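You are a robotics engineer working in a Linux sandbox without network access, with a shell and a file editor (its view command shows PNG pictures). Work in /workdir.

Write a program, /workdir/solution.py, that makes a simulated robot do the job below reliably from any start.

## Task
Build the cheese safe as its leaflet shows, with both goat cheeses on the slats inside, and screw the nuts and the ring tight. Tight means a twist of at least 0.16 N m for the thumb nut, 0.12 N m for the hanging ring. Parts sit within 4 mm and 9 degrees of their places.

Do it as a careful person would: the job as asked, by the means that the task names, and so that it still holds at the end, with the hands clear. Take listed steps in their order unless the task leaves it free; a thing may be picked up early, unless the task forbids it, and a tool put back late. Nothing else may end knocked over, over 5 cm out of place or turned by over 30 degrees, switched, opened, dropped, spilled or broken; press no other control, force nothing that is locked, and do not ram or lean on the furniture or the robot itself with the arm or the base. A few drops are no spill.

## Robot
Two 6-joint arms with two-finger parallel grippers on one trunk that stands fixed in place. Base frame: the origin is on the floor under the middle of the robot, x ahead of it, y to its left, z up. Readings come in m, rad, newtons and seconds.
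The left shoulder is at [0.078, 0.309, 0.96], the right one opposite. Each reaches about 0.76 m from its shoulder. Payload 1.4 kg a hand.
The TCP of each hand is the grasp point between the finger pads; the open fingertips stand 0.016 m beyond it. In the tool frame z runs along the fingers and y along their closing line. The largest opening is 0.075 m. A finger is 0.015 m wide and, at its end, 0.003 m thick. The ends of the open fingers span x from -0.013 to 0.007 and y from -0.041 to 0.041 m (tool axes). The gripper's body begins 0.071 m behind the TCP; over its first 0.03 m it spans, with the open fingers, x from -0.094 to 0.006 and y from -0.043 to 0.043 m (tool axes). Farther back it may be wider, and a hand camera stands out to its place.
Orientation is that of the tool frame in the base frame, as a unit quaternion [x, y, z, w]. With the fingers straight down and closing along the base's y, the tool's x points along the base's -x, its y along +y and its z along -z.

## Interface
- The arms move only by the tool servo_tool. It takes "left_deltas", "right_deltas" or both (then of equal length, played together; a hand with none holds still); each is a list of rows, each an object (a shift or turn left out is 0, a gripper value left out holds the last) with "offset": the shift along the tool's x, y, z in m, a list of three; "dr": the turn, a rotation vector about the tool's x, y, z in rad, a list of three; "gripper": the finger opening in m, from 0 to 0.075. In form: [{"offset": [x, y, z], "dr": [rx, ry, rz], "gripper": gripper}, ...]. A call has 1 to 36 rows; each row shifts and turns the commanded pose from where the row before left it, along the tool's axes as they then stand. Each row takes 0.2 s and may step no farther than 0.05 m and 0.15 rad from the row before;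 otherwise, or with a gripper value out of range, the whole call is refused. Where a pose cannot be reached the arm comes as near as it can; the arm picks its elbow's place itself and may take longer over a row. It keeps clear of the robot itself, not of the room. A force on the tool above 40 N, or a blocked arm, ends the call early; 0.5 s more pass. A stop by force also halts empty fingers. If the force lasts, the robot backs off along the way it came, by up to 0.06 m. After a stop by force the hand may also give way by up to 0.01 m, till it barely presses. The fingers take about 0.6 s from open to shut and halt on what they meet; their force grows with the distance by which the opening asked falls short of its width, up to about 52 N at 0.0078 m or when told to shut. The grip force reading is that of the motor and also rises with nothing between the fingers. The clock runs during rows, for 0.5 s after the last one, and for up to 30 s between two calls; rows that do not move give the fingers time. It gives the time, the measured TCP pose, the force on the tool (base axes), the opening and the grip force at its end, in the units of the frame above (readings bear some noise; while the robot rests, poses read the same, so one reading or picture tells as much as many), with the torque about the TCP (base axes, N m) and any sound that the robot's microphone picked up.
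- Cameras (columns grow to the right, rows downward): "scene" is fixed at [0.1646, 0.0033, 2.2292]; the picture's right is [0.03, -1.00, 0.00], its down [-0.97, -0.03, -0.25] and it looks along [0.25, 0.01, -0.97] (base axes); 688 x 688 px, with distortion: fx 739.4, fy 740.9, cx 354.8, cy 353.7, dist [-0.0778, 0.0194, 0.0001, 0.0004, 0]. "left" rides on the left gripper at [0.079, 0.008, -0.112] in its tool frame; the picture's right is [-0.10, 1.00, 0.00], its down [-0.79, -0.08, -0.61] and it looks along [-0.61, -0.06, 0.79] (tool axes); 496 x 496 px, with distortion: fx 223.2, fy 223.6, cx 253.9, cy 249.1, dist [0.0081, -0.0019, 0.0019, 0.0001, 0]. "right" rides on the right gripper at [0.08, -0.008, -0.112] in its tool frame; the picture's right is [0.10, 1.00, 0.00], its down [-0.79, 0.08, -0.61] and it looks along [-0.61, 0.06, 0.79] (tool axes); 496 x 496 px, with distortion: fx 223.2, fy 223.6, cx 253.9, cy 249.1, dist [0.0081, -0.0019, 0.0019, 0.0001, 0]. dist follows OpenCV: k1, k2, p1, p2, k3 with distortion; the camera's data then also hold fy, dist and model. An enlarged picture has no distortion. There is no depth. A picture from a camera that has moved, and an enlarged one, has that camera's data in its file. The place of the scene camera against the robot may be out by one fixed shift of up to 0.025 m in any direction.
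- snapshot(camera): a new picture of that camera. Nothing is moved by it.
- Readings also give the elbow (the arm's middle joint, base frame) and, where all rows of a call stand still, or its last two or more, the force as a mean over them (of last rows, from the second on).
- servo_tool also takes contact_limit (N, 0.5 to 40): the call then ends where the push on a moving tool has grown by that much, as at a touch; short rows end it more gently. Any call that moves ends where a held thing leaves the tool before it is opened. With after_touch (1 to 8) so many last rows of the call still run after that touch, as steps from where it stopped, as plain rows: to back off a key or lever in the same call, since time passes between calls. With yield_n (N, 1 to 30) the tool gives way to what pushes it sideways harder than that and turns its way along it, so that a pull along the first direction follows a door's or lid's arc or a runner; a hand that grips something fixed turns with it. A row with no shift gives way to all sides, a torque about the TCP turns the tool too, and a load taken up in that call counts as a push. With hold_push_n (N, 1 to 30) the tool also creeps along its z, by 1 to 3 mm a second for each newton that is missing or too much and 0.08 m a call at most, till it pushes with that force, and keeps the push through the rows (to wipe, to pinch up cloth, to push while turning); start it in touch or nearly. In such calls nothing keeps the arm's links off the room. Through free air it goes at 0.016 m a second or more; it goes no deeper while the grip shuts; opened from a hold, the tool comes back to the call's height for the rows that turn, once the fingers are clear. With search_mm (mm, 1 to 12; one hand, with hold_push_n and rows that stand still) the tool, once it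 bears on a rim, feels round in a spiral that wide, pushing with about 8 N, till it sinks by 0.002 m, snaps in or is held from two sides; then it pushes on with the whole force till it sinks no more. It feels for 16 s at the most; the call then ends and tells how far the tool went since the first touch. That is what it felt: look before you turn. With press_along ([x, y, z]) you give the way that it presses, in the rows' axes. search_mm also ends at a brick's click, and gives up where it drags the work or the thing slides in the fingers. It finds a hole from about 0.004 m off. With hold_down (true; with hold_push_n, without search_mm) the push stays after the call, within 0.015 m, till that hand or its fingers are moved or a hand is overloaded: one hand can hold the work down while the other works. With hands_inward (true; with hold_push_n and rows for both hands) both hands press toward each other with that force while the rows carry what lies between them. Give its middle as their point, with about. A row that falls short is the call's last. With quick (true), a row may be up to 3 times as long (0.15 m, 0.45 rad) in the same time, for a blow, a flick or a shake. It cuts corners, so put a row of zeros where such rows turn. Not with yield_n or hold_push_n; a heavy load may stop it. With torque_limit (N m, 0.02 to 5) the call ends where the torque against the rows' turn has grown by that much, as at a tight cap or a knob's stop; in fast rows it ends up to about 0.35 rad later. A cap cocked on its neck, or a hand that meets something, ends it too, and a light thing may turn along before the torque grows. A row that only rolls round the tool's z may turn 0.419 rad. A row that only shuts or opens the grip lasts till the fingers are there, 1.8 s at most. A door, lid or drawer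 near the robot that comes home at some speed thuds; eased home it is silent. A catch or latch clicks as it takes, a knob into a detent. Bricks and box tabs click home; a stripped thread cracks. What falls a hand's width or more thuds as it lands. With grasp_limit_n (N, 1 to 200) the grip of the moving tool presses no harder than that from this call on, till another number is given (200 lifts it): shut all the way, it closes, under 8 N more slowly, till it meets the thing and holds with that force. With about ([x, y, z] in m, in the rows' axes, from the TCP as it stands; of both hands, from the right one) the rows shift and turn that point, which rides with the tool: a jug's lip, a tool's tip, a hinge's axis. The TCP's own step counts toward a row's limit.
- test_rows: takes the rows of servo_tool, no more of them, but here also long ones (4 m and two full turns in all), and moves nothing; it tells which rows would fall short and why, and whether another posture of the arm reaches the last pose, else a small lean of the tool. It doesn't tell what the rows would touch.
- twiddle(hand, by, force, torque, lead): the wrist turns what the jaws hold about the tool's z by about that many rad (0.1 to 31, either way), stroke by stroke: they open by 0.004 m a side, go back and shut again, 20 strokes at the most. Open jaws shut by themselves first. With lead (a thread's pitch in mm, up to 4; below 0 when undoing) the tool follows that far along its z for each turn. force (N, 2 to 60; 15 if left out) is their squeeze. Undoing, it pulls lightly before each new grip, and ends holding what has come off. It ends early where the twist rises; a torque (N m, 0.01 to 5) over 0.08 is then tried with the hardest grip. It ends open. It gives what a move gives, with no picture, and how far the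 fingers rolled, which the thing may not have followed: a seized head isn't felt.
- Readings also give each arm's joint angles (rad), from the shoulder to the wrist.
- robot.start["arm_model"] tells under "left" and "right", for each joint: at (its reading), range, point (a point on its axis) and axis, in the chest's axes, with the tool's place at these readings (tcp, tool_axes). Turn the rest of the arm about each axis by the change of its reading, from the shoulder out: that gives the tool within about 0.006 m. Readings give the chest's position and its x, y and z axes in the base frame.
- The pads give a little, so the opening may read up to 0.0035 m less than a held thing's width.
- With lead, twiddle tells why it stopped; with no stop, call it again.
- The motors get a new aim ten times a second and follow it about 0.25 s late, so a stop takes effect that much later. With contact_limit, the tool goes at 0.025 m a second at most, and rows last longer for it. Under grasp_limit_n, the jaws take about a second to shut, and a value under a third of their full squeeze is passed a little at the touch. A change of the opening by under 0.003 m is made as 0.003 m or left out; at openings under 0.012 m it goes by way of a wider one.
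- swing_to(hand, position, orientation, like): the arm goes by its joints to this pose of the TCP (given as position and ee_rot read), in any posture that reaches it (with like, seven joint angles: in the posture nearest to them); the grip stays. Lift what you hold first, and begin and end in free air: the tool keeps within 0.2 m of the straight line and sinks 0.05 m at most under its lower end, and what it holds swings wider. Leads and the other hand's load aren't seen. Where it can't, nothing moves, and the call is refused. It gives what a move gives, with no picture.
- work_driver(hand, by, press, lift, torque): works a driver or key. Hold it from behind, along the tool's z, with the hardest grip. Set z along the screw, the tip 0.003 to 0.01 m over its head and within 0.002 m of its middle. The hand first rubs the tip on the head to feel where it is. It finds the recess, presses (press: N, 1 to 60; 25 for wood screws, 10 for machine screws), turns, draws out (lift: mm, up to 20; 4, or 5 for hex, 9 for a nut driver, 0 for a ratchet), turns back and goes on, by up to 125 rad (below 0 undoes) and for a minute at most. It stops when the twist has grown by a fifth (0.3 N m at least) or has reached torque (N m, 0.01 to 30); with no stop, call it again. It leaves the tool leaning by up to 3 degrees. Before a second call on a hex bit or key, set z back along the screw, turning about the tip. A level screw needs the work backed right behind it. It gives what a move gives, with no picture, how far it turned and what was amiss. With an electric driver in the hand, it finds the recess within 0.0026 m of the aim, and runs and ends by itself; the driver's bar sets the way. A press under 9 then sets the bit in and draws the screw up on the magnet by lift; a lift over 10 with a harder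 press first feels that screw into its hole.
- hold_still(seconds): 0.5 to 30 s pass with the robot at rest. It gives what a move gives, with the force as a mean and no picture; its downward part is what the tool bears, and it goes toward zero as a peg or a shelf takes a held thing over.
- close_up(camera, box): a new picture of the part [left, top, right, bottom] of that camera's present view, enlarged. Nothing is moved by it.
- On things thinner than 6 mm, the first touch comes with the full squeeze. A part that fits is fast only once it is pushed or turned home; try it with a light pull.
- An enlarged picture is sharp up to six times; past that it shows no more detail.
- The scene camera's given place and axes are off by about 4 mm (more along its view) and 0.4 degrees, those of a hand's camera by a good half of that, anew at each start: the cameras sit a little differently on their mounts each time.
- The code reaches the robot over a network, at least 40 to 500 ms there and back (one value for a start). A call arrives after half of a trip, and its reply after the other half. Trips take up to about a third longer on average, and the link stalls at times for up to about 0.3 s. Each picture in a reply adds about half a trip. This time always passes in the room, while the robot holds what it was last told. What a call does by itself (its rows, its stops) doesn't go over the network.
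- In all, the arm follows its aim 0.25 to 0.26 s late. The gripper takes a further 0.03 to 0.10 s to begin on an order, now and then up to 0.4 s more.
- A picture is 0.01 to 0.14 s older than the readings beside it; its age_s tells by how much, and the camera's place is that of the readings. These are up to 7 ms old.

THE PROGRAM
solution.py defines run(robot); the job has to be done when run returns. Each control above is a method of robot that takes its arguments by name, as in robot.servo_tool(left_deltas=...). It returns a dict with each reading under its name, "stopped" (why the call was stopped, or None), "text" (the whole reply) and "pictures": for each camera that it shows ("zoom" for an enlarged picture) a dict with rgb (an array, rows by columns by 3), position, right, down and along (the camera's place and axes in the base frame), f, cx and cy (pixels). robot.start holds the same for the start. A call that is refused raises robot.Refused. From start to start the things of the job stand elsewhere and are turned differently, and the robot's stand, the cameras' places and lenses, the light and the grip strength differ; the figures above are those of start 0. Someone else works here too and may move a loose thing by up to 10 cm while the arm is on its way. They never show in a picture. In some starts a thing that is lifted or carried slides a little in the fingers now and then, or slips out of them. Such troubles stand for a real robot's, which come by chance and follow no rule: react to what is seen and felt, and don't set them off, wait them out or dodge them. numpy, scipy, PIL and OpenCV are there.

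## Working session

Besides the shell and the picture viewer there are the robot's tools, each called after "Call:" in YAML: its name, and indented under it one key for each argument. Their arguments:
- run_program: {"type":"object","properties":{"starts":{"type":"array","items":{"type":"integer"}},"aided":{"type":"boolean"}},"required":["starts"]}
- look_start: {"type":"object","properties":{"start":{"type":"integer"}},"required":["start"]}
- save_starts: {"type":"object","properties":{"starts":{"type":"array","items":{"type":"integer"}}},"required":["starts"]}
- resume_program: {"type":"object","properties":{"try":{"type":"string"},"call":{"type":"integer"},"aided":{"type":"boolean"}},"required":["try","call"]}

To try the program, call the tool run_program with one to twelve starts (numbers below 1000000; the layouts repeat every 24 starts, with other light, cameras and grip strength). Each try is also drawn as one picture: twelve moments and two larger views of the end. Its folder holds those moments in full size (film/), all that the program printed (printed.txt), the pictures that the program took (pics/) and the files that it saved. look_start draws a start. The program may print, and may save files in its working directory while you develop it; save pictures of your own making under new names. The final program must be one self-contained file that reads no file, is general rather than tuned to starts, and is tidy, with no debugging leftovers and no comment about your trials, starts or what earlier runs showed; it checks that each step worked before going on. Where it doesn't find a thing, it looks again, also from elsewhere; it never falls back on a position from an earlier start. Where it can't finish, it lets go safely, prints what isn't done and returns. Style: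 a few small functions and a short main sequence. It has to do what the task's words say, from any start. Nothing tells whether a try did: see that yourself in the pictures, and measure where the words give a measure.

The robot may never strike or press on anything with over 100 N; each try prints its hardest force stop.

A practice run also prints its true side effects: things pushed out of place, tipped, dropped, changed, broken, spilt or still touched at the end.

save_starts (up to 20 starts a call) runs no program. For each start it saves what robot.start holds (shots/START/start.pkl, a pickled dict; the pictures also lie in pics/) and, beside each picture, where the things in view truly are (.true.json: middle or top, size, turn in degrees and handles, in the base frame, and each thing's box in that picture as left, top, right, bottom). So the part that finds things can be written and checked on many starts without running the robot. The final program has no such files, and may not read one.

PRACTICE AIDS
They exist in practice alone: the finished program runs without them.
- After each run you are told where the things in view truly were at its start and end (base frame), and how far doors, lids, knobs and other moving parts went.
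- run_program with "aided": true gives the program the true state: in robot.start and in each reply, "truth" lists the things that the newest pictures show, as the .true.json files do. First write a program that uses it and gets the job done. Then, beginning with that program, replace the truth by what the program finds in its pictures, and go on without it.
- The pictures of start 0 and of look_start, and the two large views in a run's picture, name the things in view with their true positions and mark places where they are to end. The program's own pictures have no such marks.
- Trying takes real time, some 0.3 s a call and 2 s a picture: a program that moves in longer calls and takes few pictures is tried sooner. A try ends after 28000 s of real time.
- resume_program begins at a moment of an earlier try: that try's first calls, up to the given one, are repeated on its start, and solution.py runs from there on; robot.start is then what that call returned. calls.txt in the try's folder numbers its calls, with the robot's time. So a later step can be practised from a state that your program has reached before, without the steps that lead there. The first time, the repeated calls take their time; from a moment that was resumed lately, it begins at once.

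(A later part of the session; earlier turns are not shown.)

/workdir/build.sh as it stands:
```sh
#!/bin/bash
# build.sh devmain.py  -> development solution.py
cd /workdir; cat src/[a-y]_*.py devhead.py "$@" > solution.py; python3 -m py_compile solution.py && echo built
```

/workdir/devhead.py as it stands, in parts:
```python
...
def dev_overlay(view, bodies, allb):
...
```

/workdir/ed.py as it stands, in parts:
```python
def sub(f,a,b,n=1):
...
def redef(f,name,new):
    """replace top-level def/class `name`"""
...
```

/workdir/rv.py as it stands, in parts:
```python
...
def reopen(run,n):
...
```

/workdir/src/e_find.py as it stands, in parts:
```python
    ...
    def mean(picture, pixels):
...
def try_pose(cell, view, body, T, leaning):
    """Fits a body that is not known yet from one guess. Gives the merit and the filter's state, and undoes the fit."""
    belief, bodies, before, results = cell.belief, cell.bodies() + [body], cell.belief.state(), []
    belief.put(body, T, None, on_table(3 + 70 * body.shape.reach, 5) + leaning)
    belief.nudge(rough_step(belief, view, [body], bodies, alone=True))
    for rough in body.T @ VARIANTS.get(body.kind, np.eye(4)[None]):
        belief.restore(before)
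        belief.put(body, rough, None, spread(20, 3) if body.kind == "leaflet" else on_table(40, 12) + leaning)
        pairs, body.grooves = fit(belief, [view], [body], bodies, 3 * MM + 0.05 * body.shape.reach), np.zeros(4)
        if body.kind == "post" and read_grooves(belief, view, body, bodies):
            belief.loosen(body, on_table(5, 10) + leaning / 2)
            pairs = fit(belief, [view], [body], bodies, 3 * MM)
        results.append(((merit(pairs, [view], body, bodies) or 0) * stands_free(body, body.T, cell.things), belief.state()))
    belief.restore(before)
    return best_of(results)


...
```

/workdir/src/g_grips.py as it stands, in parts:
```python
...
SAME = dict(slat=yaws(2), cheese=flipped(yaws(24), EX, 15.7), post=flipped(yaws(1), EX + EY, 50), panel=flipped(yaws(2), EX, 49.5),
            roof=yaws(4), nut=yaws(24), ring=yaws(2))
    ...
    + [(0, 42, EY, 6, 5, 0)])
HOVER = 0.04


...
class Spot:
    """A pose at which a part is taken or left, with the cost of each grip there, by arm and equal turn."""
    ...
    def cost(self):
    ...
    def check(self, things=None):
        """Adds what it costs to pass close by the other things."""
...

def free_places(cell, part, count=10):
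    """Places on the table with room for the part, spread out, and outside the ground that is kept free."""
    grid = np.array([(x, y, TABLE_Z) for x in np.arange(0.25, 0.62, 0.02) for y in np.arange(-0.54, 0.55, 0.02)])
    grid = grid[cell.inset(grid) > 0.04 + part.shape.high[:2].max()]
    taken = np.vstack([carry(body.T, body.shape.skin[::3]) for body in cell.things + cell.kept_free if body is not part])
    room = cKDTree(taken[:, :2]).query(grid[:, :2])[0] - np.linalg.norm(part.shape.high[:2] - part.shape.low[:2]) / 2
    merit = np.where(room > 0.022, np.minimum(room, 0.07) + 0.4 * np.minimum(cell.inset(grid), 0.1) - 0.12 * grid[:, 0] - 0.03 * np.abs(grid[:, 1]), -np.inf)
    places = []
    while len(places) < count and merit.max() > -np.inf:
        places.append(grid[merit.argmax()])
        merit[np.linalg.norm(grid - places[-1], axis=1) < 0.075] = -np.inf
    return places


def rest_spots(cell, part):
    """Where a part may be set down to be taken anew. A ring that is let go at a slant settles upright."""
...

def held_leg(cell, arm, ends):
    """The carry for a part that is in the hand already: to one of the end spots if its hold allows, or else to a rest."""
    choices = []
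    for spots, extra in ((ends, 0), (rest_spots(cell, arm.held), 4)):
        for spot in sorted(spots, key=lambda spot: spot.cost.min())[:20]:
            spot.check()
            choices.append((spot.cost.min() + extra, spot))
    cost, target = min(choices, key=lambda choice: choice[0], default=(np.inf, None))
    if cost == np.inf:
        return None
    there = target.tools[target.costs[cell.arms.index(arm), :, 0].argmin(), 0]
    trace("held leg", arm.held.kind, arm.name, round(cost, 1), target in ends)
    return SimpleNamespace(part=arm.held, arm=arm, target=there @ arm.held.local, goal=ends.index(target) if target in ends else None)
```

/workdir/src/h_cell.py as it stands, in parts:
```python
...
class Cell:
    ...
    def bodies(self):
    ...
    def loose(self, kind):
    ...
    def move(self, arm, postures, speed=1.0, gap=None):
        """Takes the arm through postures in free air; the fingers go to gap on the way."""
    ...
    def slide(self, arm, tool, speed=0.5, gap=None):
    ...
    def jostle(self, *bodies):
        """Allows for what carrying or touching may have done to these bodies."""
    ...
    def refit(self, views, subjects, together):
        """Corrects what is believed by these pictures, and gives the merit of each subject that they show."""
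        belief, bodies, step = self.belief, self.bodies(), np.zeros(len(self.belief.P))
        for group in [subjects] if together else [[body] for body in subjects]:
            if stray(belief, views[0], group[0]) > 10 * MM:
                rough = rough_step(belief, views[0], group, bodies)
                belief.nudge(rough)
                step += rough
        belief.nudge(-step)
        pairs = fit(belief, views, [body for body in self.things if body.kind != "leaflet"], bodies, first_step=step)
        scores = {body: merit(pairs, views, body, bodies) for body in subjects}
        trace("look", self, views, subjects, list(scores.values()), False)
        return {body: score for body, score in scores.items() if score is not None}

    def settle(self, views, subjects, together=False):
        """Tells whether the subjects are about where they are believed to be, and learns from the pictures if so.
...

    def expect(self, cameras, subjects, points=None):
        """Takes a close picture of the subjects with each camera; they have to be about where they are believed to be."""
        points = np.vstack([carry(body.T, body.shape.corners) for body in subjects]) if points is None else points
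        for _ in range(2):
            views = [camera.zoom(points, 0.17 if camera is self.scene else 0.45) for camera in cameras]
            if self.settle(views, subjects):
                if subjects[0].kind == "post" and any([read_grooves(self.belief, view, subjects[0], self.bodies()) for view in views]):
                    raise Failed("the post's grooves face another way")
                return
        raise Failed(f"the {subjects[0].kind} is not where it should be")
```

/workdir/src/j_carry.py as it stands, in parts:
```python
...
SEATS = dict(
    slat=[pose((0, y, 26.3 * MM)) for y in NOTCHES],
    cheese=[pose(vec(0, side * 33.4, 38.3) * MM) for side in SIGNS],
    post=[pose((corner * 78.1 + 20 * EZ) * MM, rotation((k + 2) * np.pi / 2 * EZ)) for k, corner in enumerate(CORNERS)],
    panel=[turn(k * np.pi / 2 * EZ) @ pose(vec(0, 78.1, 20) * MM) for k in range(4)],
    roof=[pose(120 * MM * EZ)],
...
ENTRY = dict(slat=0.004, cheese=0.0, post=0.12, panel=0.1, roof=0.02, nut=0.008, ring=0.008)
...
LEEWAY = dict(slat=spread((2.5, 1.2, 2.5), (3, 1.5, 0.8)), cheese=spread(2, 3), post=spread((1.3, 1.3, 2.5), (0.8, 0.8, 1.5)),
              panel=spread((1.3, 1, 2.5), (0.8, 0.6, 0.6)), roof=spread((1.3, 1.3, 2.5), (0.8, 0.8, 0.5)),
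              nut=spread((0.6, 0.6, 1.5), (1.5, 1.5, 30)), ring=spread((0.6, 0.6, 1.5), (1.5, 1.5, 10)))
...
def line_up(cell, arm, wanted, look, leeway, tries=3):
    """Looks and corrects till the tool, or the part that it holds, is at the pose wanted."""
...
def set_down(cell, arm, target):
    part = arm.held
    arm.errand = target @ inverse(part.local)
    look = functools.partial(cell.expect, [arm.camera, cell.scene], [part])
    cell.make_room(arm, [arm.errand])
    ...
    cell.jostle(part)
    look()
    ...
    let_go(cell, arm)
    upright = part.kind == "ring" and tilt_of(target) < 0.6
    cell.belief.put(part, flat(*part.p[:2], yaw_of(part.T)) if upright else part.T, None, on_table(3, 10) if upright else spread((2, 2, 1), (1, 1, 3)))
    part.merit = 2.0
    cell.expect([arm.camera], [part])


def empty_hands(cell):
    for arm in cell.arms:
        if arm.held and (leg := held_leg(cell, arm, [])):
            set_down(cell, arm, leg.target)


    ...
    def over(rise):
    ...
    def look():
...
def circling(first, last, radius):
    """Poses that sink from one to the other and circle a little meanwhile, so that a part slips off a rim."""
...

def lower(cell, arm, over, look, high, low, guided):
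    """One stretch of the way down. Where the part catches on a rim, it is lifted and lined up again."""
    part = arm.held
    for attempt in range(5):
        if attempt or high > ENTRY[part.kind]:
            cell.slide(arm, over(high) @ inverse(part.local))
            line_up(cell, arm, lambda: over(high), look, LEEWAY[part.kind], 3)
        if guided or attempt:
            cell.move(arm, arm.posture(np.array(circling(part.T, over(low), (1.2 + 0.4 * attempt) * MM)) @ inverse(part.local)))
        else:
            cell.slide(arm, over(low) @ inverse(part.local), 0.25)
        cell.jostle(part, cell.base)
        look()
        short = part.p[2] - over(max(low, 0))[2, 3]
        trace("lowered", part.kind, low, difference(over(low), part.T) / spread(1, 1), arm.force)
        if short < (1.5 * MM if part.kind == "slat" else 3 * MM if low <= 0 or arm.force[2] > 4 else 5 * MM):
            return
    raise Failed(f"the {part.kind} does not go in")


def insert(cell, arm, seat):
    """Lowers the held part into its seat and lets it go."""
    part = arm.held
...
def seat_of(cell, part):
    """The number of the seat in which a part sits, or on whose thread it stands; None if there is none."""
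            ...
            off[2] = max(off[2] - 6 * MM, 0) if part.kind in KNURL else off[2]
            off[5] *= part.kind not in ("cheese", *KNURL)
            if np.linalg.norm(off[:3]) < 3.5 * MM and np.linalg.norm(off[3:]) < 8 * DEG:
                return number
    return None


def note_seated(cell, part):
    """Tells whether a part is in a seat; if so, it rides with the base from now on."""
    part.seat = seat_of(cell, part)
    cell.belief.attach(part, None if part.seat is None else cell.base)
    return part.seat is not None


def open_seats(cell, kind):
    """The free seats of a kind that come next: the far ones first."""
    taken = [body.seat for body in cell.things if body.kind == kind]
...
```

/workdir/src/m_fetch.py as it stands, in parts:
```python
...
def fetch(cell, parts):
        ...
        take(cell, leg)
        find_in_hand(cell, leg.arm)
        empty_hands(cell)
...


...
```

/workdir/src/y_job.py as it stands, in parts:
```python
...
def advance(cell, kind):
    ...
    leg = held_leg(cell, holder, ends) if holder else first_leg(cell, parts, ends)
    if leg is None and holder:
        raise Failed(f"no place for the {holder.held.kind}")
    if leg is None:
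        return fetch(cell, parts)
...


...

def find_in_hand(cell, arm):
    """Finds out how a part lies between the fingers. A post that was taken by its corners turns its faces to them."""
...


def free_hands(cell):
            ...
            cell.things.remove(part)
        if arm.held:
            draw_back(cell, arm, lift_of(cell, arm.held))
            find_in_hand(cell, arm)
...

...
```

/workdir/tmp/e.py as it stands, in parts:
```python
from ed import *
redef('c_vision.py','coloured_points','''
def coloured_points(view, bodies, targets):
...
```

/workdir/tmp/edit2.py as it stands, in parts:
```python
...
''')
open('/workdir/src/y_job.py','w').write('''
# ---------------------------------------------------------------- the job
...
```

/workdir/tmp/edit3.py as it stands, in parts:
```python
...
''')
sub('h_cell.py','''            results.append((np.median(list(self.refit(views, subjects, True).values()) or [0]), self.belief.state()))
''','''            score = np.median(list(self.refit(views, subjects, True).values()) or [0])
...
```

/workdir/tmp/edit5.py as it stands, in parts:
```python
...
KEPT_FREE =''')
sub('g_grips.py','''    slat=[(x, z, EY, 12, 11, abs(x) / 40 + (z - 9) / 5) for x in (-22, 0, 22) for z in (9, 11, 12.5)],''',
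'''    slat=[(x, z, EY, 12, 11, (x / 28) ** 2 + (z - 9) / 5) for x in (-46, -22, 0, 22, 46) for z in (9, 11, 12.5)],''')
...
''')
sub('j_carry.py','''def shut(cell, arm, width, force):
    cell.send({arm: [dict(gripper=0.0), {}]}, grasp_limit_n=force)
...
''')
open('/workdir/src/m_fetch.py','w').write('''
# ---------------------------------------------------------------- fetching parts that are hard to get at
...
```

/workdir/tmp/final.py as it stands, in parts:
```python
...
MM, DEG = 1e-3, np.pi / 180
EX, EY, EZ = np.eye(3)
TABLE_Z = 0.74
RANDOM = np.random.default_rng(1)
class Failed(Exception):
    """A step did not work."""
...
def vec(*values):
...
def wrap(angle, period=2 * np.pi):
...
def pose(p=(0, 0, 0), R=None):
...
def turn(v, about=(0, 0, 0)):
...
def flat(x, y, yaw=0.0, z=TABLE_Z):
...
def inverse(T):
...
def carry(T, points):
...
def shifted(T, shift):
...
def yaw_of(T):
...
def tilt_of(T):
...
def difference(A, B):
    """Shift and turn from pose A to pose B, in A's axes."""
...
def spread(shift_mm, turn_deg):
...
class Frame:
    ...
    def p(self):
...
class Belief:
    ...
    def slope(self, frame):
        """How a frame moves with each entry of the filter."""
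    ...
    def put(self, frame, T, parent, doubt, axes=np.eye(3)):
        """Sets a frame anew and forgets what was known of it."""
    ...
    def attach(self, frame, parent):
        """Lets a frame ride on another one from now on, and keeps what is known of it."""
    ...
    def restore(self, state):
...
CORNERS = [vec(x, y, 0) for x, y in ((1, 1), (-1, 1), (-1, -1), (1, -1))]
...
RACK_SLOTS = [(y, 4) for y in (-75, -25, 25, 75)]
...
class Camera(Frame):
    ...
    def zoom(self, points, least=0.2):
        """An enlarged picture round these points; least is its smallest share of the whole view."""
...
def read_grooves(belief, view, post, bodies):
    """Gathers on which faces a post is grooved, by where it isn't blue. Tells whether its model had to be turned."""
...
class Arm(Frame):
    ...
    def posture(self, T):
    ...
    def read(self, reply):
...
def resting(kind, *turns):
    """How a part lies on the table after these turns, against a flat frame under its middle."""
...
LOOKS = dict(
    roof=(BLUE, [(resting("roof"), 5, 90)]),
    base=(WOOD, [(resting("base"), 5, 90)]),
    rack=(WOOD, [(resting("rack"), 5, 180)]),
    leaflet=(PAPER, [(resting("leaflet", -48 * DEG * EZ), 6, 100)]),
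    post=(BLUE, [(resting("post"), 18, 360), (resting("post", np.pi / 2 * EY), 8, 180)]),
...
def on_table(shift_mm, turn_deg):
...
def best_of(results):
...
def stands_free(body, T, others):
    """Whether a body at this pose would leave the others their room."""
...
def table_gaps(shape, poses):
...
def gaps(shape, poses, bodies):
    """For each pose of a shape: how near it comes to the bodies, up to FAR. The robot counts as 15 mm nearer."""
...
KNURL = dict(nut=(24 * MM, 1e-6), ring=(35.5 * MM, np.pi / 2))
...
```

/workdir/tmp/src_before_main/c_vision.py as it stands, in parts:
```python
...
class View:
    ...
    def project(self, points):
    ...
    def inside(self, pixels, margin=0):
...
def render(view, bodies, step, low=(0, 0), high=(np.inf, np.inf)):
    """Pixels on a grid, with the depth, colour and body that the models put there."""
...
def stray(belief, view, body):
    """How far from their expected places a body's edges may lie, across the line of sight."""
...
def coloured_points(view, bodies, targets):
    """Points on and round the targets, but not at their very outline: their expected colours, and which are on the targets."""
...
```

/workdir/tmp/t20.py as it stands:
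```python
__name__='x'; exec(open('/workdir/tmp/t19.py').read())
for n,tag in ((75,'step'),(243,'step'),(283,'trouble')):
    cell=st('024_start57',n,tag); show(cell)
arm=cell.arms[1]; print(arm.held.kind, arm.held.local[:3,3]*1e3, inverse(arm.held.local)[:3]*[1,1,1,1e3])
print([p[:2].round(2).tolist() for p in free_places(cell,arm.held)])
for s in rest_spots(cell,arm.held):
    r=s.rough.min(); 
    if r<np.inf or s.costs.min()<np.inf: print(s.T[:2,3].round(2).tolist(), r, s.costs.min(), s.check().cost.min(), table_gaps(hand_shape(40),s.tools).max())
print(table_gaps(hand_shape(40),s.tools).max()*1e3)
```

View /workdir/tmp/a.png

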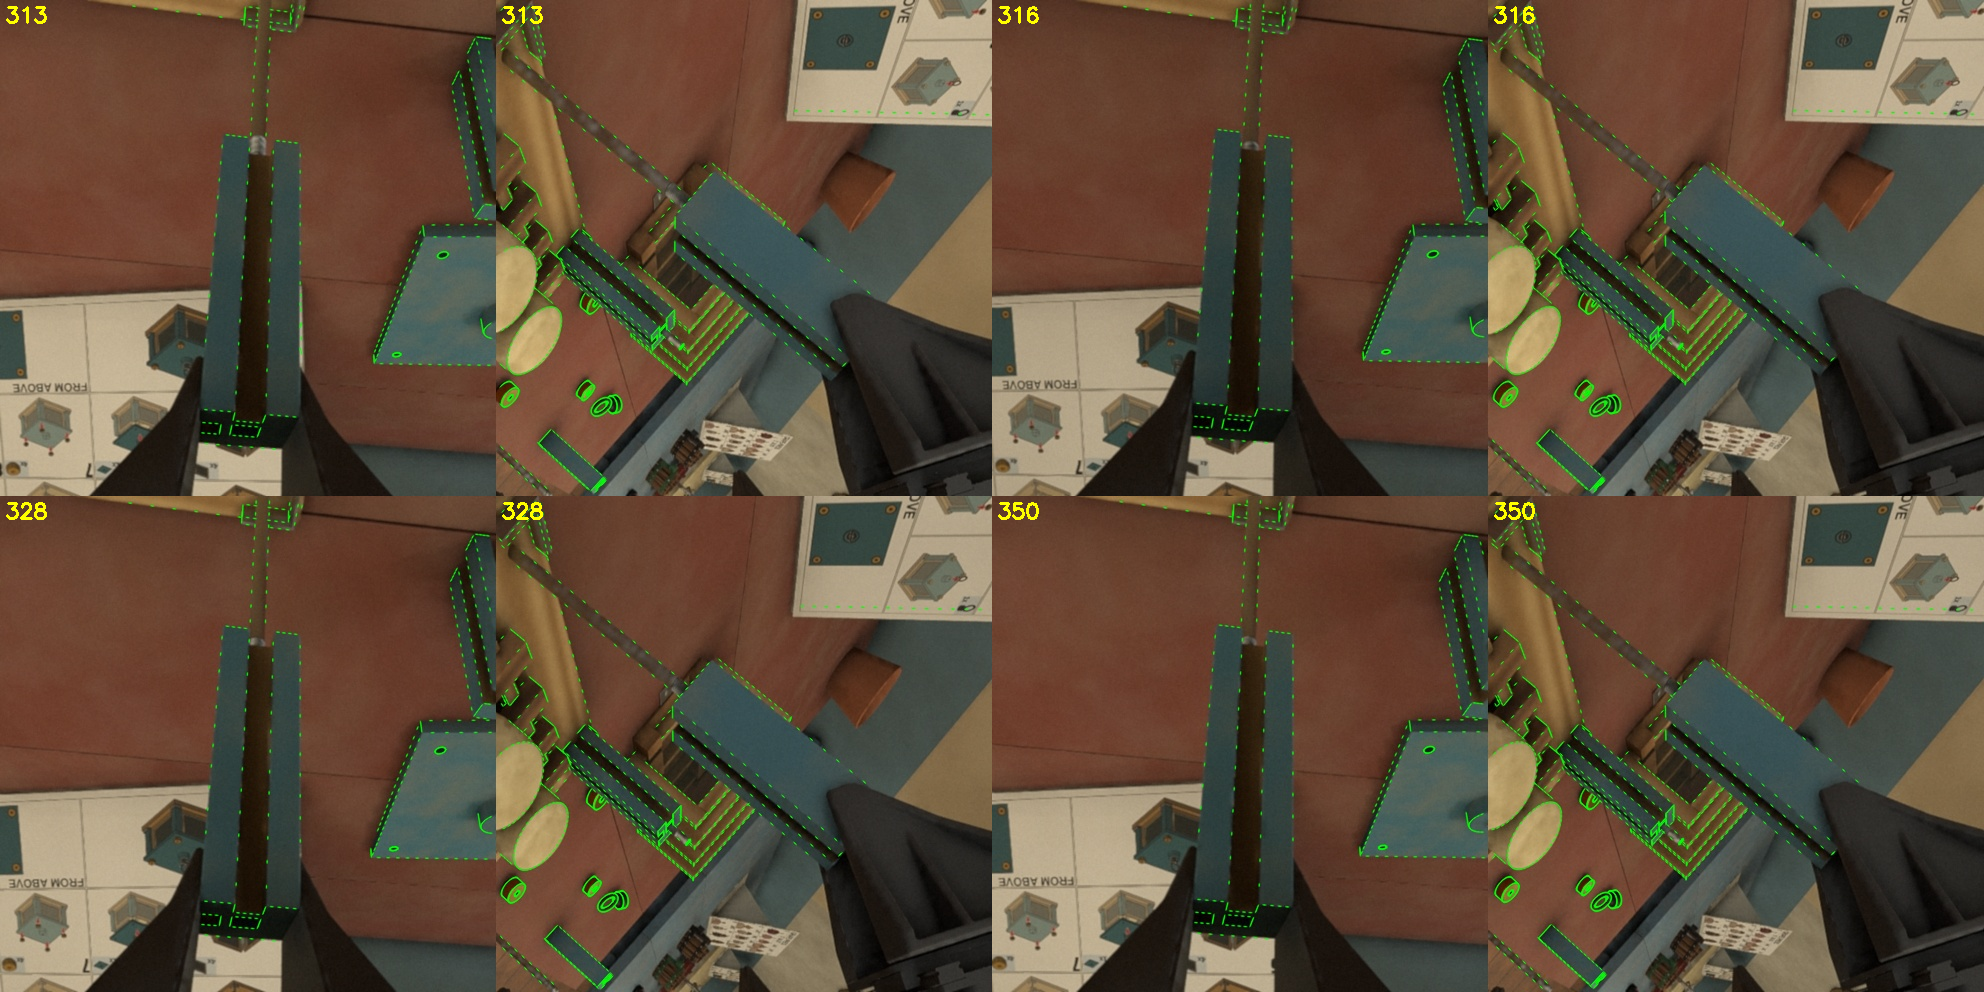

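```bash
cd /workdir; export OMP_NUM_THREADS=1 OPENBLAS_NUM_THREADS=1; cp -r src tmp/src_024; python3 - <<'P'
from ed import *
redef('h_cell.py','Cell.relocate','''
    def relocate(self, views, subjects, guesses, doubt, axes=np.eye(3), least=1.1):
        """Fits the first subject anew from each guess, with the others riding on it. Keeps the best fit if it is good."""
        before, results = self.belief.state(), []
        for T, share in itertools.product(guesses, (1, 0.25)):
            self.belief.put(subjects[0], T, subjects[0].parent, share * doubt, axes)
            score = np.median(list(self.refit(views, subjects, True).values()) or [0])
            apart = stands_free(subjects[0], subjects[0].T, [other for other in self.things if other not in subjects])
            results.append((score * apart, self.belief.state()))
            self.belief.restore(before)
        score, state = best_of(results)
        trace("relocated", subjects[0].kind, *[float(result[0]) for result in results])
        if score > least:
            self.belief.restore(state)
        return score > least

    def find_in_hand(self, views, part, least=1.1):
        """Finds out how a part lies between the fingers: it may have turned or slid, and a post held by its corners may have twisted."""
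        tool, size = part.parent.T, part.shape.high - part.shape.low
        askew = wrap(np.arctan2(*(tool[:3, 1] @ part.T[:3, 1::-1])), np.pi / 2)
        twists = (0, askew, askew - np.sign(askew) * np.pi / 2) if part.kind == "post" and abs(askew) > 8 * DEG else (0,)
        guesses = [turn(angle * DEG * tool[:3, 1], tool[:3, 3]) @ part.T @ turn(twist * EZ) for twist in twists for angle in (0, 15, -15, 35, -35)]
        guesses += [shifted(part.T, share * size.max() * part.T[:3, size.argmax()]) for share in (0.11, -0.11, 0.22, -0.22)]
        return self.relocate(views, [part], guesses, spread((8, 2, 8), (3, 8, 3)), tool[:3, :3], least)
''')
redef('h_cell.py','Cell.expect','''
    def expect(self, cameras, subjects, points=None):
        """Takes a close picture of the subjects with each camera; they have to be about where they are believed to be."""
        points = np.vstack([carry(body.T, body.shape.corners) for body in subjects]) if points is None else points
        part, held = subjects[0], subjects[0].parent in self.arms
        for _ in range(2):
            views, usual = [camera.zoom(points, 0.17 if camera is self.scene else 0.45) for camera in cameras], min(part.merit - 0.1, 1.45)
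            fits = self.settle(views, subjects)
            if held and (part.merit < usual or not fits) and self.find_in_hand(views, part, max(fits * part.merit + 0.08, 1.2)):
                fits = self.settle(views, subjects)
            if fits and (part.merit > 1.12 or not held):
                if part.kind == "post" and any([read_grooves(self.belief, view, part, self.bodies()) for view in views]):
                    raise Failed("the post's grooves face another way")
                return
        raise Failed(f"the {part.kind} is not where it should be")
''')
redef('y_job.py','find_in_hand','''
def check_load(cell, arm):
    part = arm.held
    points = np.r_[carry(part.T, part.shape.corners * 1.3), arm.p + 0.03 * np.array(CORNERS)]
    if not cell.find_in_hand([arm.camera.zoom(points, 0.6), cell.scene.zoom(points, 0.17)], part):
        raise Failed(f"the {part.kind} is not seen in the hand")
''')
sub('y_job.py','find_in_hand(cell, arm)','check_load(cell, arm)')
sub('m_fetch.py','find_in_hand(cell, leg.arm)','check_load(cell, leg.arm)')
P
cat > tmp/t21.py <<'P'
exec(open('/workdir/rv.py').read())
import time
def trace(tag,*a):
    if tag=='relocated': print(' '.join('%.2f'%x for x in a[1:]))
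ims=[]
for run,n in (('024_start48',528),('024_start48',531),('024_start48',557),('024_start48',601),('024_start48',498)):
  for rev in (1,-1):
    cell,views,subs=reopen(run,n); views=views[::rev]; part=subs[0]; T0=part.T
    fits=cell.settle(views,subs); t=time.time(); m=part.merit
    r=cell.find_in_hand(views,part,max(fits*part.merit+.08,1.2)); cell.settle(views,subs)
    print(n,rev,fits,round(m,2),r,round(part.merit,2),difference(T0,part.T)/spread(1,1),round(time.time()-t))
    if rev==1: ims.append(np.vstack([cv2.resize(dev_overlay(v,cell.things,cell.bodies()),(400,400),interpolation=cv2.INTER_AREA) for v in views]))
cv2.imwrite('/workdir/tmp/a.png',np.hstack(ims)[...,::-1])
P
python3 tmp/t21.py
```

```text
1.25 1.38 1.20 1.18 1.11 1.10 1.14 1.12 0.98 0.98 1.32 1.33 1.22 1.65 1.20 1.16 1.65 1.51
528 1 True 1.37 True 1.65 [-16.2   0.5  -0.2   0.4   0.    0.3] 17
1.65 1.65 1.46 1.20 1.17 1.14 0.92 1.02 0.83 1.03 1.39 1.38 1.65 1.51 1.65 1.32 1.65 1.42
528 -1 True 1.65 False 1.65 [-16.1   0.4  -0.2   0.4  -0.    0.3] 16
1.11 1.09 1.26 1.33 0.95 1.04 1.14 1.15 0.91 0.88 1.11 1.09 1.07 1.16 1.06 0.99 1.18 1.18
531 1 True 1.06 True 1.36 [-14.    1.8   2.7   0.2   9.    0.1] 17
1.68 1.69 1.18 1.15 1.19 1.10 0.77 1.06 0.79 1.00 1.35 1.40 1.35 1.46 1.24 1.31 1.18 1.28
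531 -1 True 1.7 False 1.69 [-29.3   1.6   5.2   0.1   8.1   0.2] 17
1.08 1.03 1.02 0.99 1.04 0.98 0.99 1.02 1.10 0.93 0.96 1.01 0.97 1.00 0.99 0.99 0.97 1.01
557 1 True 1.0 False 1.01 [ 3.3  2.2  0.9 -0.1 -1.   0.5] 19
1.10 1.03 0.74 0.99 0.95 0.98 1.28 1.02 0.98 0.93 0.95 1.01 1.02 1.00 0.95 0.99 1.08 1.01
557 -1 True 1.0 True 1.31 [-73.7   5.8  43.8  -1.7  43.5  -2.6] 19
0.99 0.99 0.92 0.87 1.05 0.94 0.96 0.87 1.15 0.89 1.02 1.00 0.93 0.96 0.96 0.99 0.97 1.03
601 1 True 1.0 False 1.01 [2.3 1.8 1.5 0.1 0.5 0.2] 19
0.88 0.99 0.86 0.87 0.99 0.94 1.44 0.87 0.95 0.89 0.96 1.00 0.97 0.96 1.04 0.99 0.89 1.03
601 -1 True 1.0 True 1.43 [-75.    1.5  41.4  -1.1  44.2   0.2] 17
1.36 1.64 1.04 1.00 1.00 1.05 0.97 0.90 0.98 0.89 0.00 0.00 1.56 0.00 0.00 0.00 0.00 0.00
498 1 True 1.65 False 1.67 [ 1.5 -2.4 -1.  -0.3  0.2 -0.3] 21
1.67 1.64 0.97 1.00 1.04 1.05 0.92 0.90 0.79 0.89 0.00 0.00 0.00 0.00 0.00 0.00 0.00 0.00
498 -1 True 1.65 False 1.67 [ 1.5 -2.4 -1.  -0.3  0.2 -0.3] 22
```

```bash
cd /workdir; export OMP_NUM_THREADS=1 OPENBLAS_NUM_THREADS=1; python3 - <<'P'
from ed import *
redef('c_vision.py','rough_step','''
def colour_fit(view, targets, bodies, cells=124):
    """A function that tells, for small motions of the targets, how well their colours would then fit the picture."""
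    points, colours, _ = coloured_points(view, bodies, targets)
    like = view.colours(cv2.resize(view.smooth, (cells, cells), interpolation=cv2.INTER_AREA))
    like[render(view, [body for body in bodies if body.kind == "robot"], view.size / cells)[3] >= 0] = 0.3

    def score(motions):
        pixels = view.project(points + motions[:, None, :3] + np.cross(motions[:, None, 3:], points))
        x, y = np.clip(np.moveaxis(pixels, -1, 0) * cells / view.size, 0, cells - 1).astype(int)
        return np.where(view.inside(pixels), like[y, x, colours], 0.3).mean(1)

    return score if len(points) >= 20 else None


def rough_step(belief, views, targets, bodies, alone=False):
    """A first correction, from draws of what may be, that brings the colours in the pictures into place."""
    fits = [score for view in views if (score := colour_fit(view, targets, bodies))]
    if not fits:
        return np.zeros(len(belief.P))
    S = belief.slope(targets[0]) - belief.slope(None if alone else views[0].camera)
    root = np.linalg.cholesky(S @ belief.P @ S.T + 1e-12 * np.eye(6))
    draws = RANDOM.normal(size=(900, 6)) * 1.3
    for _ in range(4):
        scores = np.mean([score(draws @ root.T) for score in fits], 0) - 0.001 * (draws ** 2).sum(1)
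        best = draws[np.argsort(-scores)[:12]]
        draws = np.r_[best, RANDOM.multivariate_normal(best[:4].mean(0), np.cov(best.T), 250)]
    return belief.P @ S.T @ np.linalg.solve(root.T, best[0])
''')
sub('e_find.py','rough_step(belief, view, [body]','rough_step(belief, [view], [body]')
sub('h_cell.py','''            if stray(belief, views[0], group[0]) > 10 * MM:
                rough = rough_step(belief, views[0], group, bodies)''','''            if max(stray(belief, view, group[0]) for view in views) > 10 * MM:
                rough = rough_step(belief, views, group, bodies)''')
sub('h_cell.py','for angle in (0, 15, -15, 35, -35)]','for angle in (0, 15, -15, 30, -30, 48, -48)]')
P
sed -i 's/for rev in (1,-1)/for rev in (1,)/; s/(.024_start48.,498))/("024_start48",498),("024_start55",350))/' tmp/t21.py; python3 tmp/t21.py
```

```text
1.65 1.65 1.22 1.19 1.64 1.14 1.12 1.04 1.08 1.04 1.14 1.02 1.08 1.04 1.65 1.38 1.65 1.51 1.32 1.32 1.65 1.42
528 1 True 1.65 False 1.65 [-16.2   0.4  -0.2   0.4  -0.    0.2] 20
1.68 1.41 1.15 1.13 1.12 1.07 1.11 1.14 1.02 1.00 1.15 1.10 0.90 0.86 1.31 1.30 1.68 1.69 1.19 1.16 1.68 1.46
531 1 True 1.41 True 1.69 [-29.3   1.8   5.2   0.2   8.1   0.2] 21
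1.03 1.03 0.91 0.99 0.96 0.98 0.94 1.04 1.02 0.94 1.55 1.11 1.00 0.93 0.97 1.01 1.02 1.00 0.96 0.99 1.04 1.01
557 1 True 1.0 True 1.53 [-73.5   2.9  43.8  -0.8  43.5  -0.2] 23
0.92 0.99 0.87 0.87 1.00 0.94 0.87 0.95 1.09 0.91 1.36 1.26 0.94 0.90 0.96 1.00 0.86 0.96 1.03 0.99 0.88 1.03
601 1 True 1.0 True 1.35 [-75.1   1.7  41.6  -0.   44.3  -0.3] 25
1.67 1.64 1.01 1.00 0.98 1.05 0.96 0.95 1.09 0.96 0.87 0.82 0.90 0.82 0.00 0.00 0.00 0.00 0.00 0.00 0.00 0.00
498 1 True 1.65 False 1.67 [ 1.5 -2.4 -1.  -0.3  0.2 -0.3] 27
1.76 1.76 1.76 0.90 1.76 0.91 1.06 0.84 1.04 0.71 0.91 0.80 0.64 0.74 1.76 1.34 1.76 1.44 1.76 1.46 1.76 1.32
350 1 True 1.76 False 1.76 [-0.2  0.   1.4 -0.   0.1 -0.1] 20
```

View /workdir/tmp/a.png

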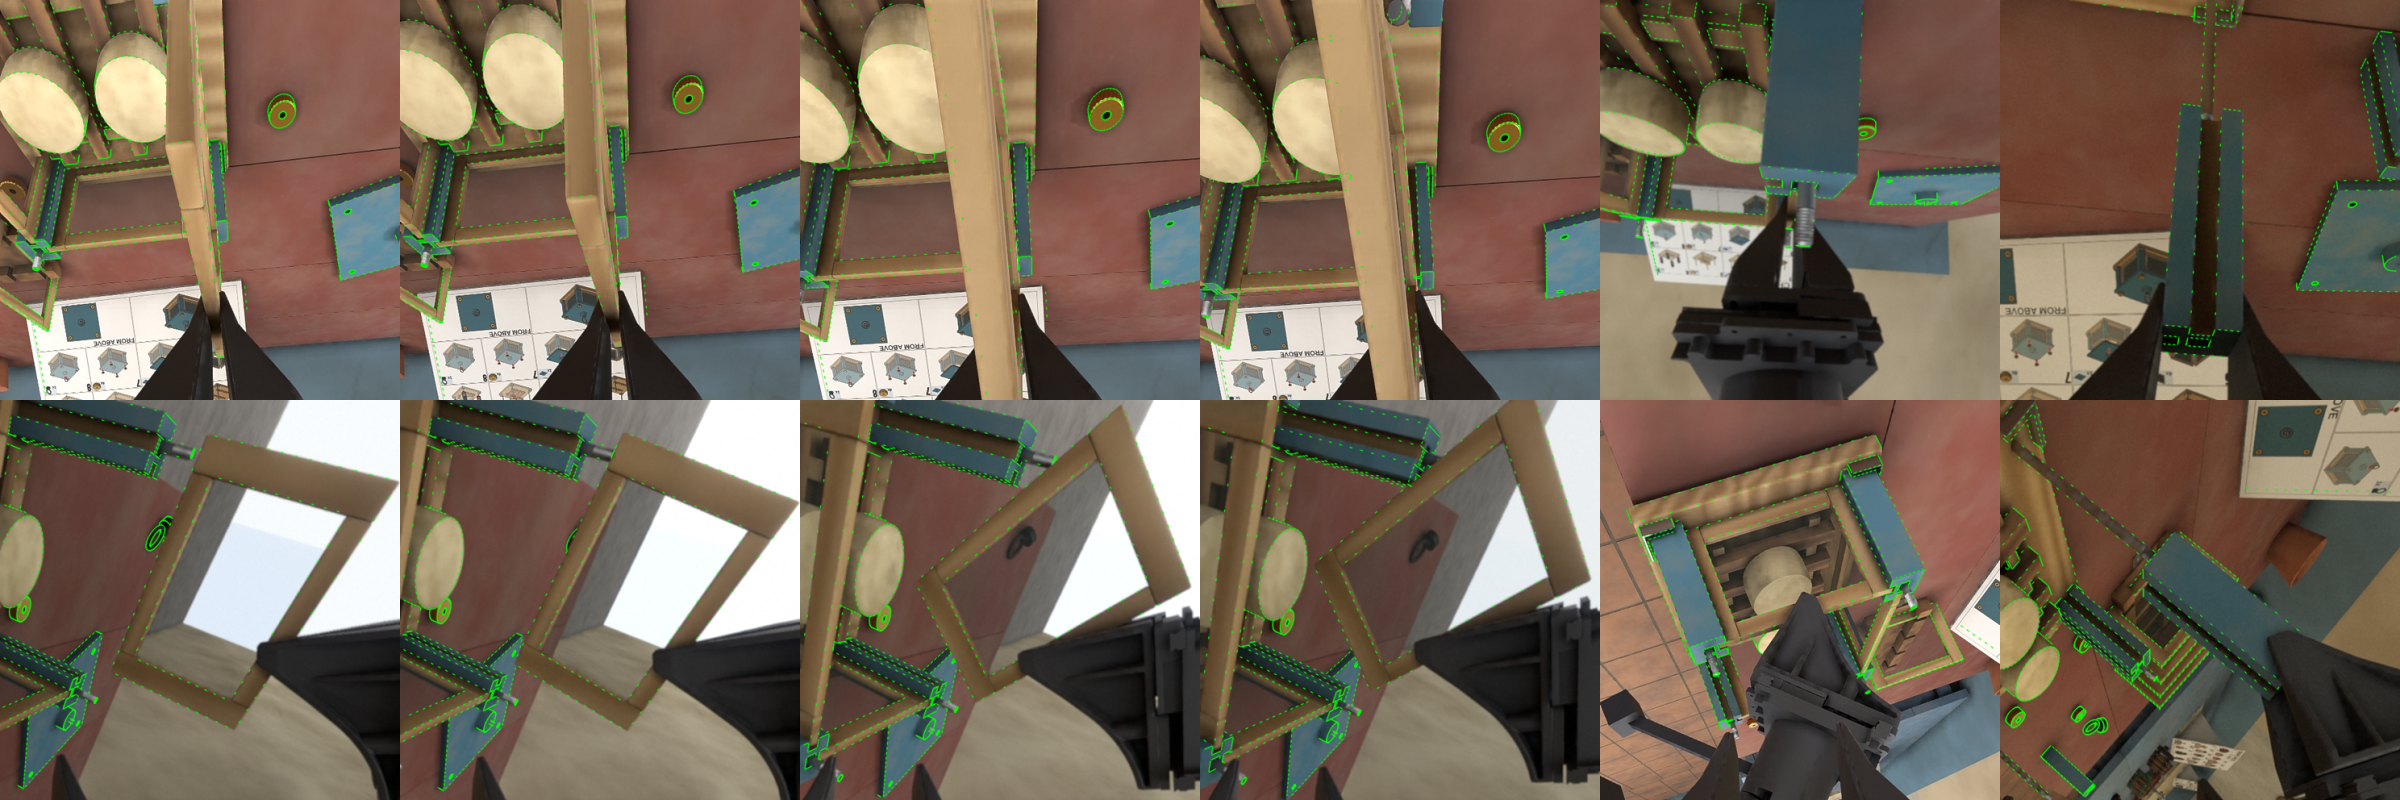

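```bash
cd /workdir; export OMP_NUM_THREADS=1 OPENBLAS_NUM_THREADS=1; python3 - <<'P'
from ed import *
redef('g_grips.py','free_places','''
def free_places(cell, part, count=10):
    """Places on the table with room for the part, spread out, and outside the ground that is kept free."""
    half = (part.shape.high - part.shape.low)[:2] / 2
    grid = np.array([(x, y, TABLE_Z) for x in np.arange(0.25, 0.62, 0.02) for y in np.arange(-0.54, 0.55, 0.02)])
    taken = np.vstack([carry(body.T, body.shape.skin[::3]) for body in cell.things + cell.kept_free if body is not part])
    room, inset = cKDTree(taken[:, :2]).query(grid[:, :2])[0], cell.inset(grid)
    merit = np.minimum(room - np.linalg.norm(half), 0.07) + 0.4 * np.minimum(inset, 0.1) - 0.12 * grid[:, 0] - 0.03 * np.abs(grid[:, 1])
    merit[(room < 0.025 + half.min()) | (inset < 0.04 + half.max())] = -np.inf
    places = []
    while len(places) < count and merit.max() > -np.inf:
        places.append(grid[merit.argmax()])
        merit[np.linalg.norm(grid - places[-1], axis=1) < 0.075] = -np.inf
    return places
''')
redef('g_grips.py','rest_spots','''
def rest_spots(cell, part, drop=0.0):
    """Where a part may be let go, that far over the table, to be taken anew. A ring that is let go at a slant settles upright."""
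    others = [body for body in cell.things + cell.kept_free if body is not part]
    if part.kind == "panel":
        slots = [cell.loose("rack")[0].T @ pose(vec(0, y, z) * MM + drop * EZ) for y, z in RACK_SLOTS]
        return [Spot(cell, part, T) for T in slots if gaps(part.shape, T[None], [body for body in others if body.kind == "panel"])[0] > 0.01]
    spots, count = [], dict(post=12, ring=8, slat=12, roof=3).get(part.kind, 1)
    for place, yaw in itertools.product(free_places(cell, part), np.arange(count) / count * 2 * np.pi / min(len(SAME[part.kind]), 4) ** (part.kind in ("slat", "roof"))):
        frame = flat(*place[:2], yaw, TABLE_Z + drop)
        if gaps(part.shape, (frame @ resting(part.kind))[None], others)[0] < 0.015:
            continue
        spots.append(Spot(cell, part, frame @ resting(part.kind)))
        if part.kind == "ring":
            upright = spots[-1]
            spots += [Spot(cell, part, frame @ resting("ring", slant * DEG * EX), after=upright) for slant in (-18, -25)]
            spots += [Spot(cell, part, frame @ LOOKS["ring"][1][0][0])]
    return spots
''')
sub('g_grips.py','''    spots, count = [], dict(post=12, ring=8, slat=12, roof=3).get(part.kind, 1)
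    for place, yaw in itertools.product(free_places(cell, part), np.arange(count) / count * 2 * np.pi / min(len(SAME[part.kind]), 4) ** (part.kind in ("slat", "roof"))):
        frame = flat(*place[:2], yaw, TABLE_Z + drop)''','''    spots = []
    for place, yaw in itertools.product(free_places(cell, part), REST_TURNS.get(part.kind, [0])):
        frame = flat(*place[:2], yaw * DEG, TABLE_Z + drop)''')
sub('g_grips.py','HOVER = 0.04\n','REST_TURNS = dict(post=range(0, 360, 30), ring=range(0, 360, 45), slat=range(0, 180, 20), roof=range(0, 90, 30))\nHOVER = 0.04\n')
redef('g_grips.py','held_leg','''
def held_leg(cell, arm, ends):
    """The carry for a part that is in the hand already: to one of the end spots if its hold allows, or else to a rest."""
    for drop in (0, 0.004, 0.012, 0.025):
        spots = [spot.check() for some in (ends, rest_spots(cell, arm.held, drop)) for spot in sorted(some, key=lambda spot: spot.cost.min())[:25]]
        if any(spot.cost.min() < np.inf for spot in spots):
            target = min(spots, key=lambda spot: spot.cost.min() + 4 * (spot not in ends))
            there = target.tools[target.costs[cell.arms.index(arm), :, 0].argmin(), 0]
            trace("held leg", arm.held.kind, arm.name, round(target.cost.min(), 1), target in ends, drop)
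            return SimpleNamespace(part=arm.held, arm=arm, target=there @ arm.held.local, goal=ends.index(target) if target in ends else None)
    raise Failed(f"no place for the {arm.held.kind}")
''')
sub('j_carry.py','''        if arm.held and (leg := held_leg(cell, arm, [])):
            set_down(cell, arm, leg.target)''','''        if arm.held:
            set_down(cell, arm, held_leg(cell, arm, []).target)''')
sub('y_job.py','''    if leg is None and holder:
        raise Failed(f"no place for the {holder.held.kind}")
''','')
sub('j_carry.py','''    upright = part.kind == "ring" and tilt_of(target) < 0.6
    cell.belief.put(part, flat(*part.p[:2], yaw_of(part.T)) if upright else part.T, None, on_table(3, 10) if upright else spread((2, 2, 1), (1, 1, 3)))
''','''    if part.kind == "ring" and tilt_of(target) < 0.6:
        cell.belief.put(part, flat(*part.p[:2], yaw_of(part.T)), None, on_table(3, 10))
    else:
        fall = table_gaps(part.shape, part.T) - RACK_SLOTS[0][1] * MM * (part.kind == "panel")
        cell.belief.put(part, shifted(part.T, -fall * EZ), None, spread((2, 2, 1), (1, 1, 3)))
''')
redef('j_carry.py','lower','''
def lower(cell, arm, over, look, high, low, guided):
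    """One stretch of the way down. Where the part catches on a rim, it is lifted, lined up and aimed more to the other side."""
    part, aside = arm.held, np.zeros(3)
    for attempt in range(6):
        if attempt or high > ENTRY[part.kind]:
            cell.slide(arm, shifted(over(high), aside) @ inverse(part.local))
            line_up(cell, arm, lambda: shifted(over(high), aside), look, LEEWAY[part.kind], 3)
        if guided or attempt:
            way = circling(part.T, shifted(over(low), aside), (1.2 + 0.5 * attempt) * MM)
            cell.move(arm, arm.posture(np.array(way) @ inverse(part.local)))
        else:
            cell.slide(arm, over(low) @ inverse(part.local), 0.25)
        cell.jostle(part, cell.base)
        look()
        off = part.p - over(max(low, 0))[:3, 3]
        trace("lowered", part.kind, low, difference(over(low), part.T) / spread(1, 1), arm.force)
        if off[2] < (1.5 * MM if part.kind == "slat" else 3 * MM if low <= 0 or arm.force[2] > 4 else 5 * MM):
            return
        aside = np.clip(aside - np.clip(off, -1.3 * MM, 1.3 * MM), -2.5 * MM, 2.5 * MM) * (1, 1, 0)
    raise Failed(f"the {part.kind} does not go in")
''')
sub('j_carry.py','''            off[5] *= part.kind not in ("cheese", *KNURL)
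''','''            off[0] *= 0.1 if part.kind == "panel" else 1
            off[5] *= part.kind not in ("cheese", *KNURL)
''')
redef('j_carry.py','note_seated','''
def note_seated(cell, part):
    """Tells whether a part is in a seat; if so, it rides with the base from now on. The grooves leave a panel just one place."""
    part.seat = seat_of(cell, part)
    cell.belief.attach(part, None if part.seat is None else cell.base)
    if part.kind == "panel" and part.seat is not None:
        cell.belief.put(part, cell.base.T @ SEATS["panel"][part.seat], cell.base, spread(1, 0.7))
    return part.seat is not None
''')
P
cat >> tmp/t20.py <<'P'
leg=held_leg(cell,arm,[]); print(leg.target[:3,3].round(3).tolist())
P
python3 tmp/t20.py | tail -12; cat tmp/plan.py | head -50
```

```text
[0.61, -0.54] inf 0.19796472540990181 inf 0.00025685670451824905
[0.61, -0.54] inf 0.20008462575129451 inf 0.00025685670451824905
[0.61, -0.54] inf 2.3848494629528467 inf 0.00025685670451824905
[0.61, -0.54] inf 0.2150201916923193 inf 0.00025685670451824905
[0.61, -0.54] inf 0.198677710949018 inf 0.00025685670451824905
[0.61, -0.54] inf 0.19792304790288973 inf 0.00025685670451824905
[0.61, -0.54] inf 0.1979105349086384 inf 0.00025685670451824905
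[0.43, 0.2] inf 0.27197854431964497 inf 0.00025685670451824905
[0.47, -0.28] inf 0.4226788289924411 inf 0.00025685670451824905
[0.61, -0.2] inf 0.19821322082201737 inf 0.00025685670451824905
0.25685670451824905
[0.43, -0.54, 0.744]
exec(open('/workdir/tmp/mock.py').read())
def rr(p): return min(np.hypot(p[0]-.06,abs(p[1])-.3),9)
def land(leg):
    part=leg.part; part.local=flat(*leg.target[:2,3],yaw_of(leg.target)) if part.kind=='ring' and leg.goal is None and tilt_of(leg.target)<.6 else leg.target
def play(n,stop=None,dy=0):
    cell=mock(n); out=[]; t0=time.time()
    goal=work_place(cell,cell.base.p[1]+dy); cell.kept_free=[Body("room", shifted(goal, 0.1 * EX), shape=KEPT_FREE)]
    out.append('base %.2f,%.2f->%.2f,%.2f miss%s'%(*cell.base.p[:2],*goal[:2,3],[b.kind for b in missing(cell)]))
    if not (cell.base.p[0] < max(goal[0, 3] + 0.008, 0.44) and np.abs(difference(cell.base.T, goal) / spread(35, 10)).max() < 1):
        while parts:=in_the_way(cell,goal):
            for part in parts:
                leg=aside_leg(cell,part,goal)
                if leg: land(leg); out.append('aside:'+part.kind[0]); break
            else: out.append('STUCK aside '+parts[0].kind); cell.things.remove(parts[0])
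        try: rod_holds(cell,goal)
        except Failed: out.append('NOHOLD')
        cell.base.local=goal
    if stop=='fetch': return cell
    for part in awkward_parts(cell,cell.base.T):
        tag='fetch %s %.2f,%.2f:'%(part.kind,*part.p[:2])
        leg=aside_leg(cell,part,cell.base.T)
        if leg: land(leg); out.append(tag+'grip%.1f'%leg.cost); continue
        leg=rough_leg(cell,part) if part.kind=='post' else None
        if leg: land(leg); out.append(tag+'rough%.1f'%leg.cost); continue
        for _ in range(3):
            slats=[s for s in cell.loose('slat') if s is not part]; spots=sweeps(cell,part,slats[0]); leg=spots and first_leg(cell,slats,spots)
            if not leg: out.append(tag+'NONE(%d)'%len(spots)); break
            if leg.goal is None: land(leg); tag+='-'; continue
            part.local=shifted(part.T,spots[leg.goal].push*.9); out.append(tag+'rake%.1f %s'%(leg.cost,(spots[leg.goal].push*1e3).round())); break
    if stop=='slat': print(n,'%.0fs'%(time.time()-t0),*out,flush=True)
    for kind in SEATS:
        if kind==stop: return cell
        s=''
        for _ in range(12):
            if not cell.loose(kind): break
            nums=open_seats(cell,kind)
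            leg=first_leg(cell,cell.loose(kind),[seat_spot(cell,cell.loose(kind)[0],cell.base.T@SEATS[kind][k]) for k in nums])
            if leg is None:
                b=cell.loose(kind)[0]; s+=' [FAIL '+' '.join('%.2f,%.2f r%.2f'%(*b.p[:2],rr(b.p)) for b in cell.loose(kind))+'] '
                if stop=='fail': return cell
                b.local,b.seat=cell.base.T@SEATS[kind][nums[0]],nums[0]; continue
            land(leg)
            s+='-' if leg.goal is None else '%d'%min(leg.cost,9) if leg.cost<10 else '!'
            if leg.goal is not None: leg.part.seat=nums[leg.goal]
        out.append(kind[:2]+':'+s)
    print(n,'%.0fs'%(time.time()-t0),*out,flush=True)
if __name__=='__main__':
    stop=os.environ.get('STOP')
    for a in sys.argv[1:]: play(int(a.split(':')[0]),stop,float((a+':0').split(':')[1]))
```

```bash
cd /workdir; export OMP_NUM_THREADS=1 OPENBLAS_NUM_THREADS=1; (timeout 500 python3 tmp/plan.py 17 21 > tmp/p1.txt 2>&1 &  timeout 500 python3 tmp/plan.py 23 1 > tmp/p2.txt 2>&1; wait); cat tmp/p1.txt tmp/p2.txt; ./build.sh m1.py
```

```text
17 59s base 0.57,-0.05->0.42,-0.05 miss[] aside:c aside:n aside:n aside:n fetch post 0.72,-0.38:rough1.0 sl:1111 ch:01 po:0200 pa:0000 ro:0 nu:2312 ri:-5
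21 48s base 0.57,-0.05->0.42,-0.05 miss[] aside:n fetch post 0.72,-0.14:rough0.5 fetch post 0.75,-0.07:grip3.0 sl:1111 ch:01 po:020-0 pa:0000 ro:0 nu:2323 ri:5
23 57s base 0.42,-0.20->0.41,-0.20 miss[] fetch slat 0.28,-0.07:rake9.7 [-16.  44.   0.] sl:1223 ch:11 po:0001 pa:1000 ro:0 nu:2328 ri:-6
1 35s base 0.42,-0.20->0.41,-0.20 miss['post', 'post', 'post', 'nut', 'nut'] sl:122-1 ch:00 po:-0 pa:1000 ro:0 nu:33 ri:-0
built
```

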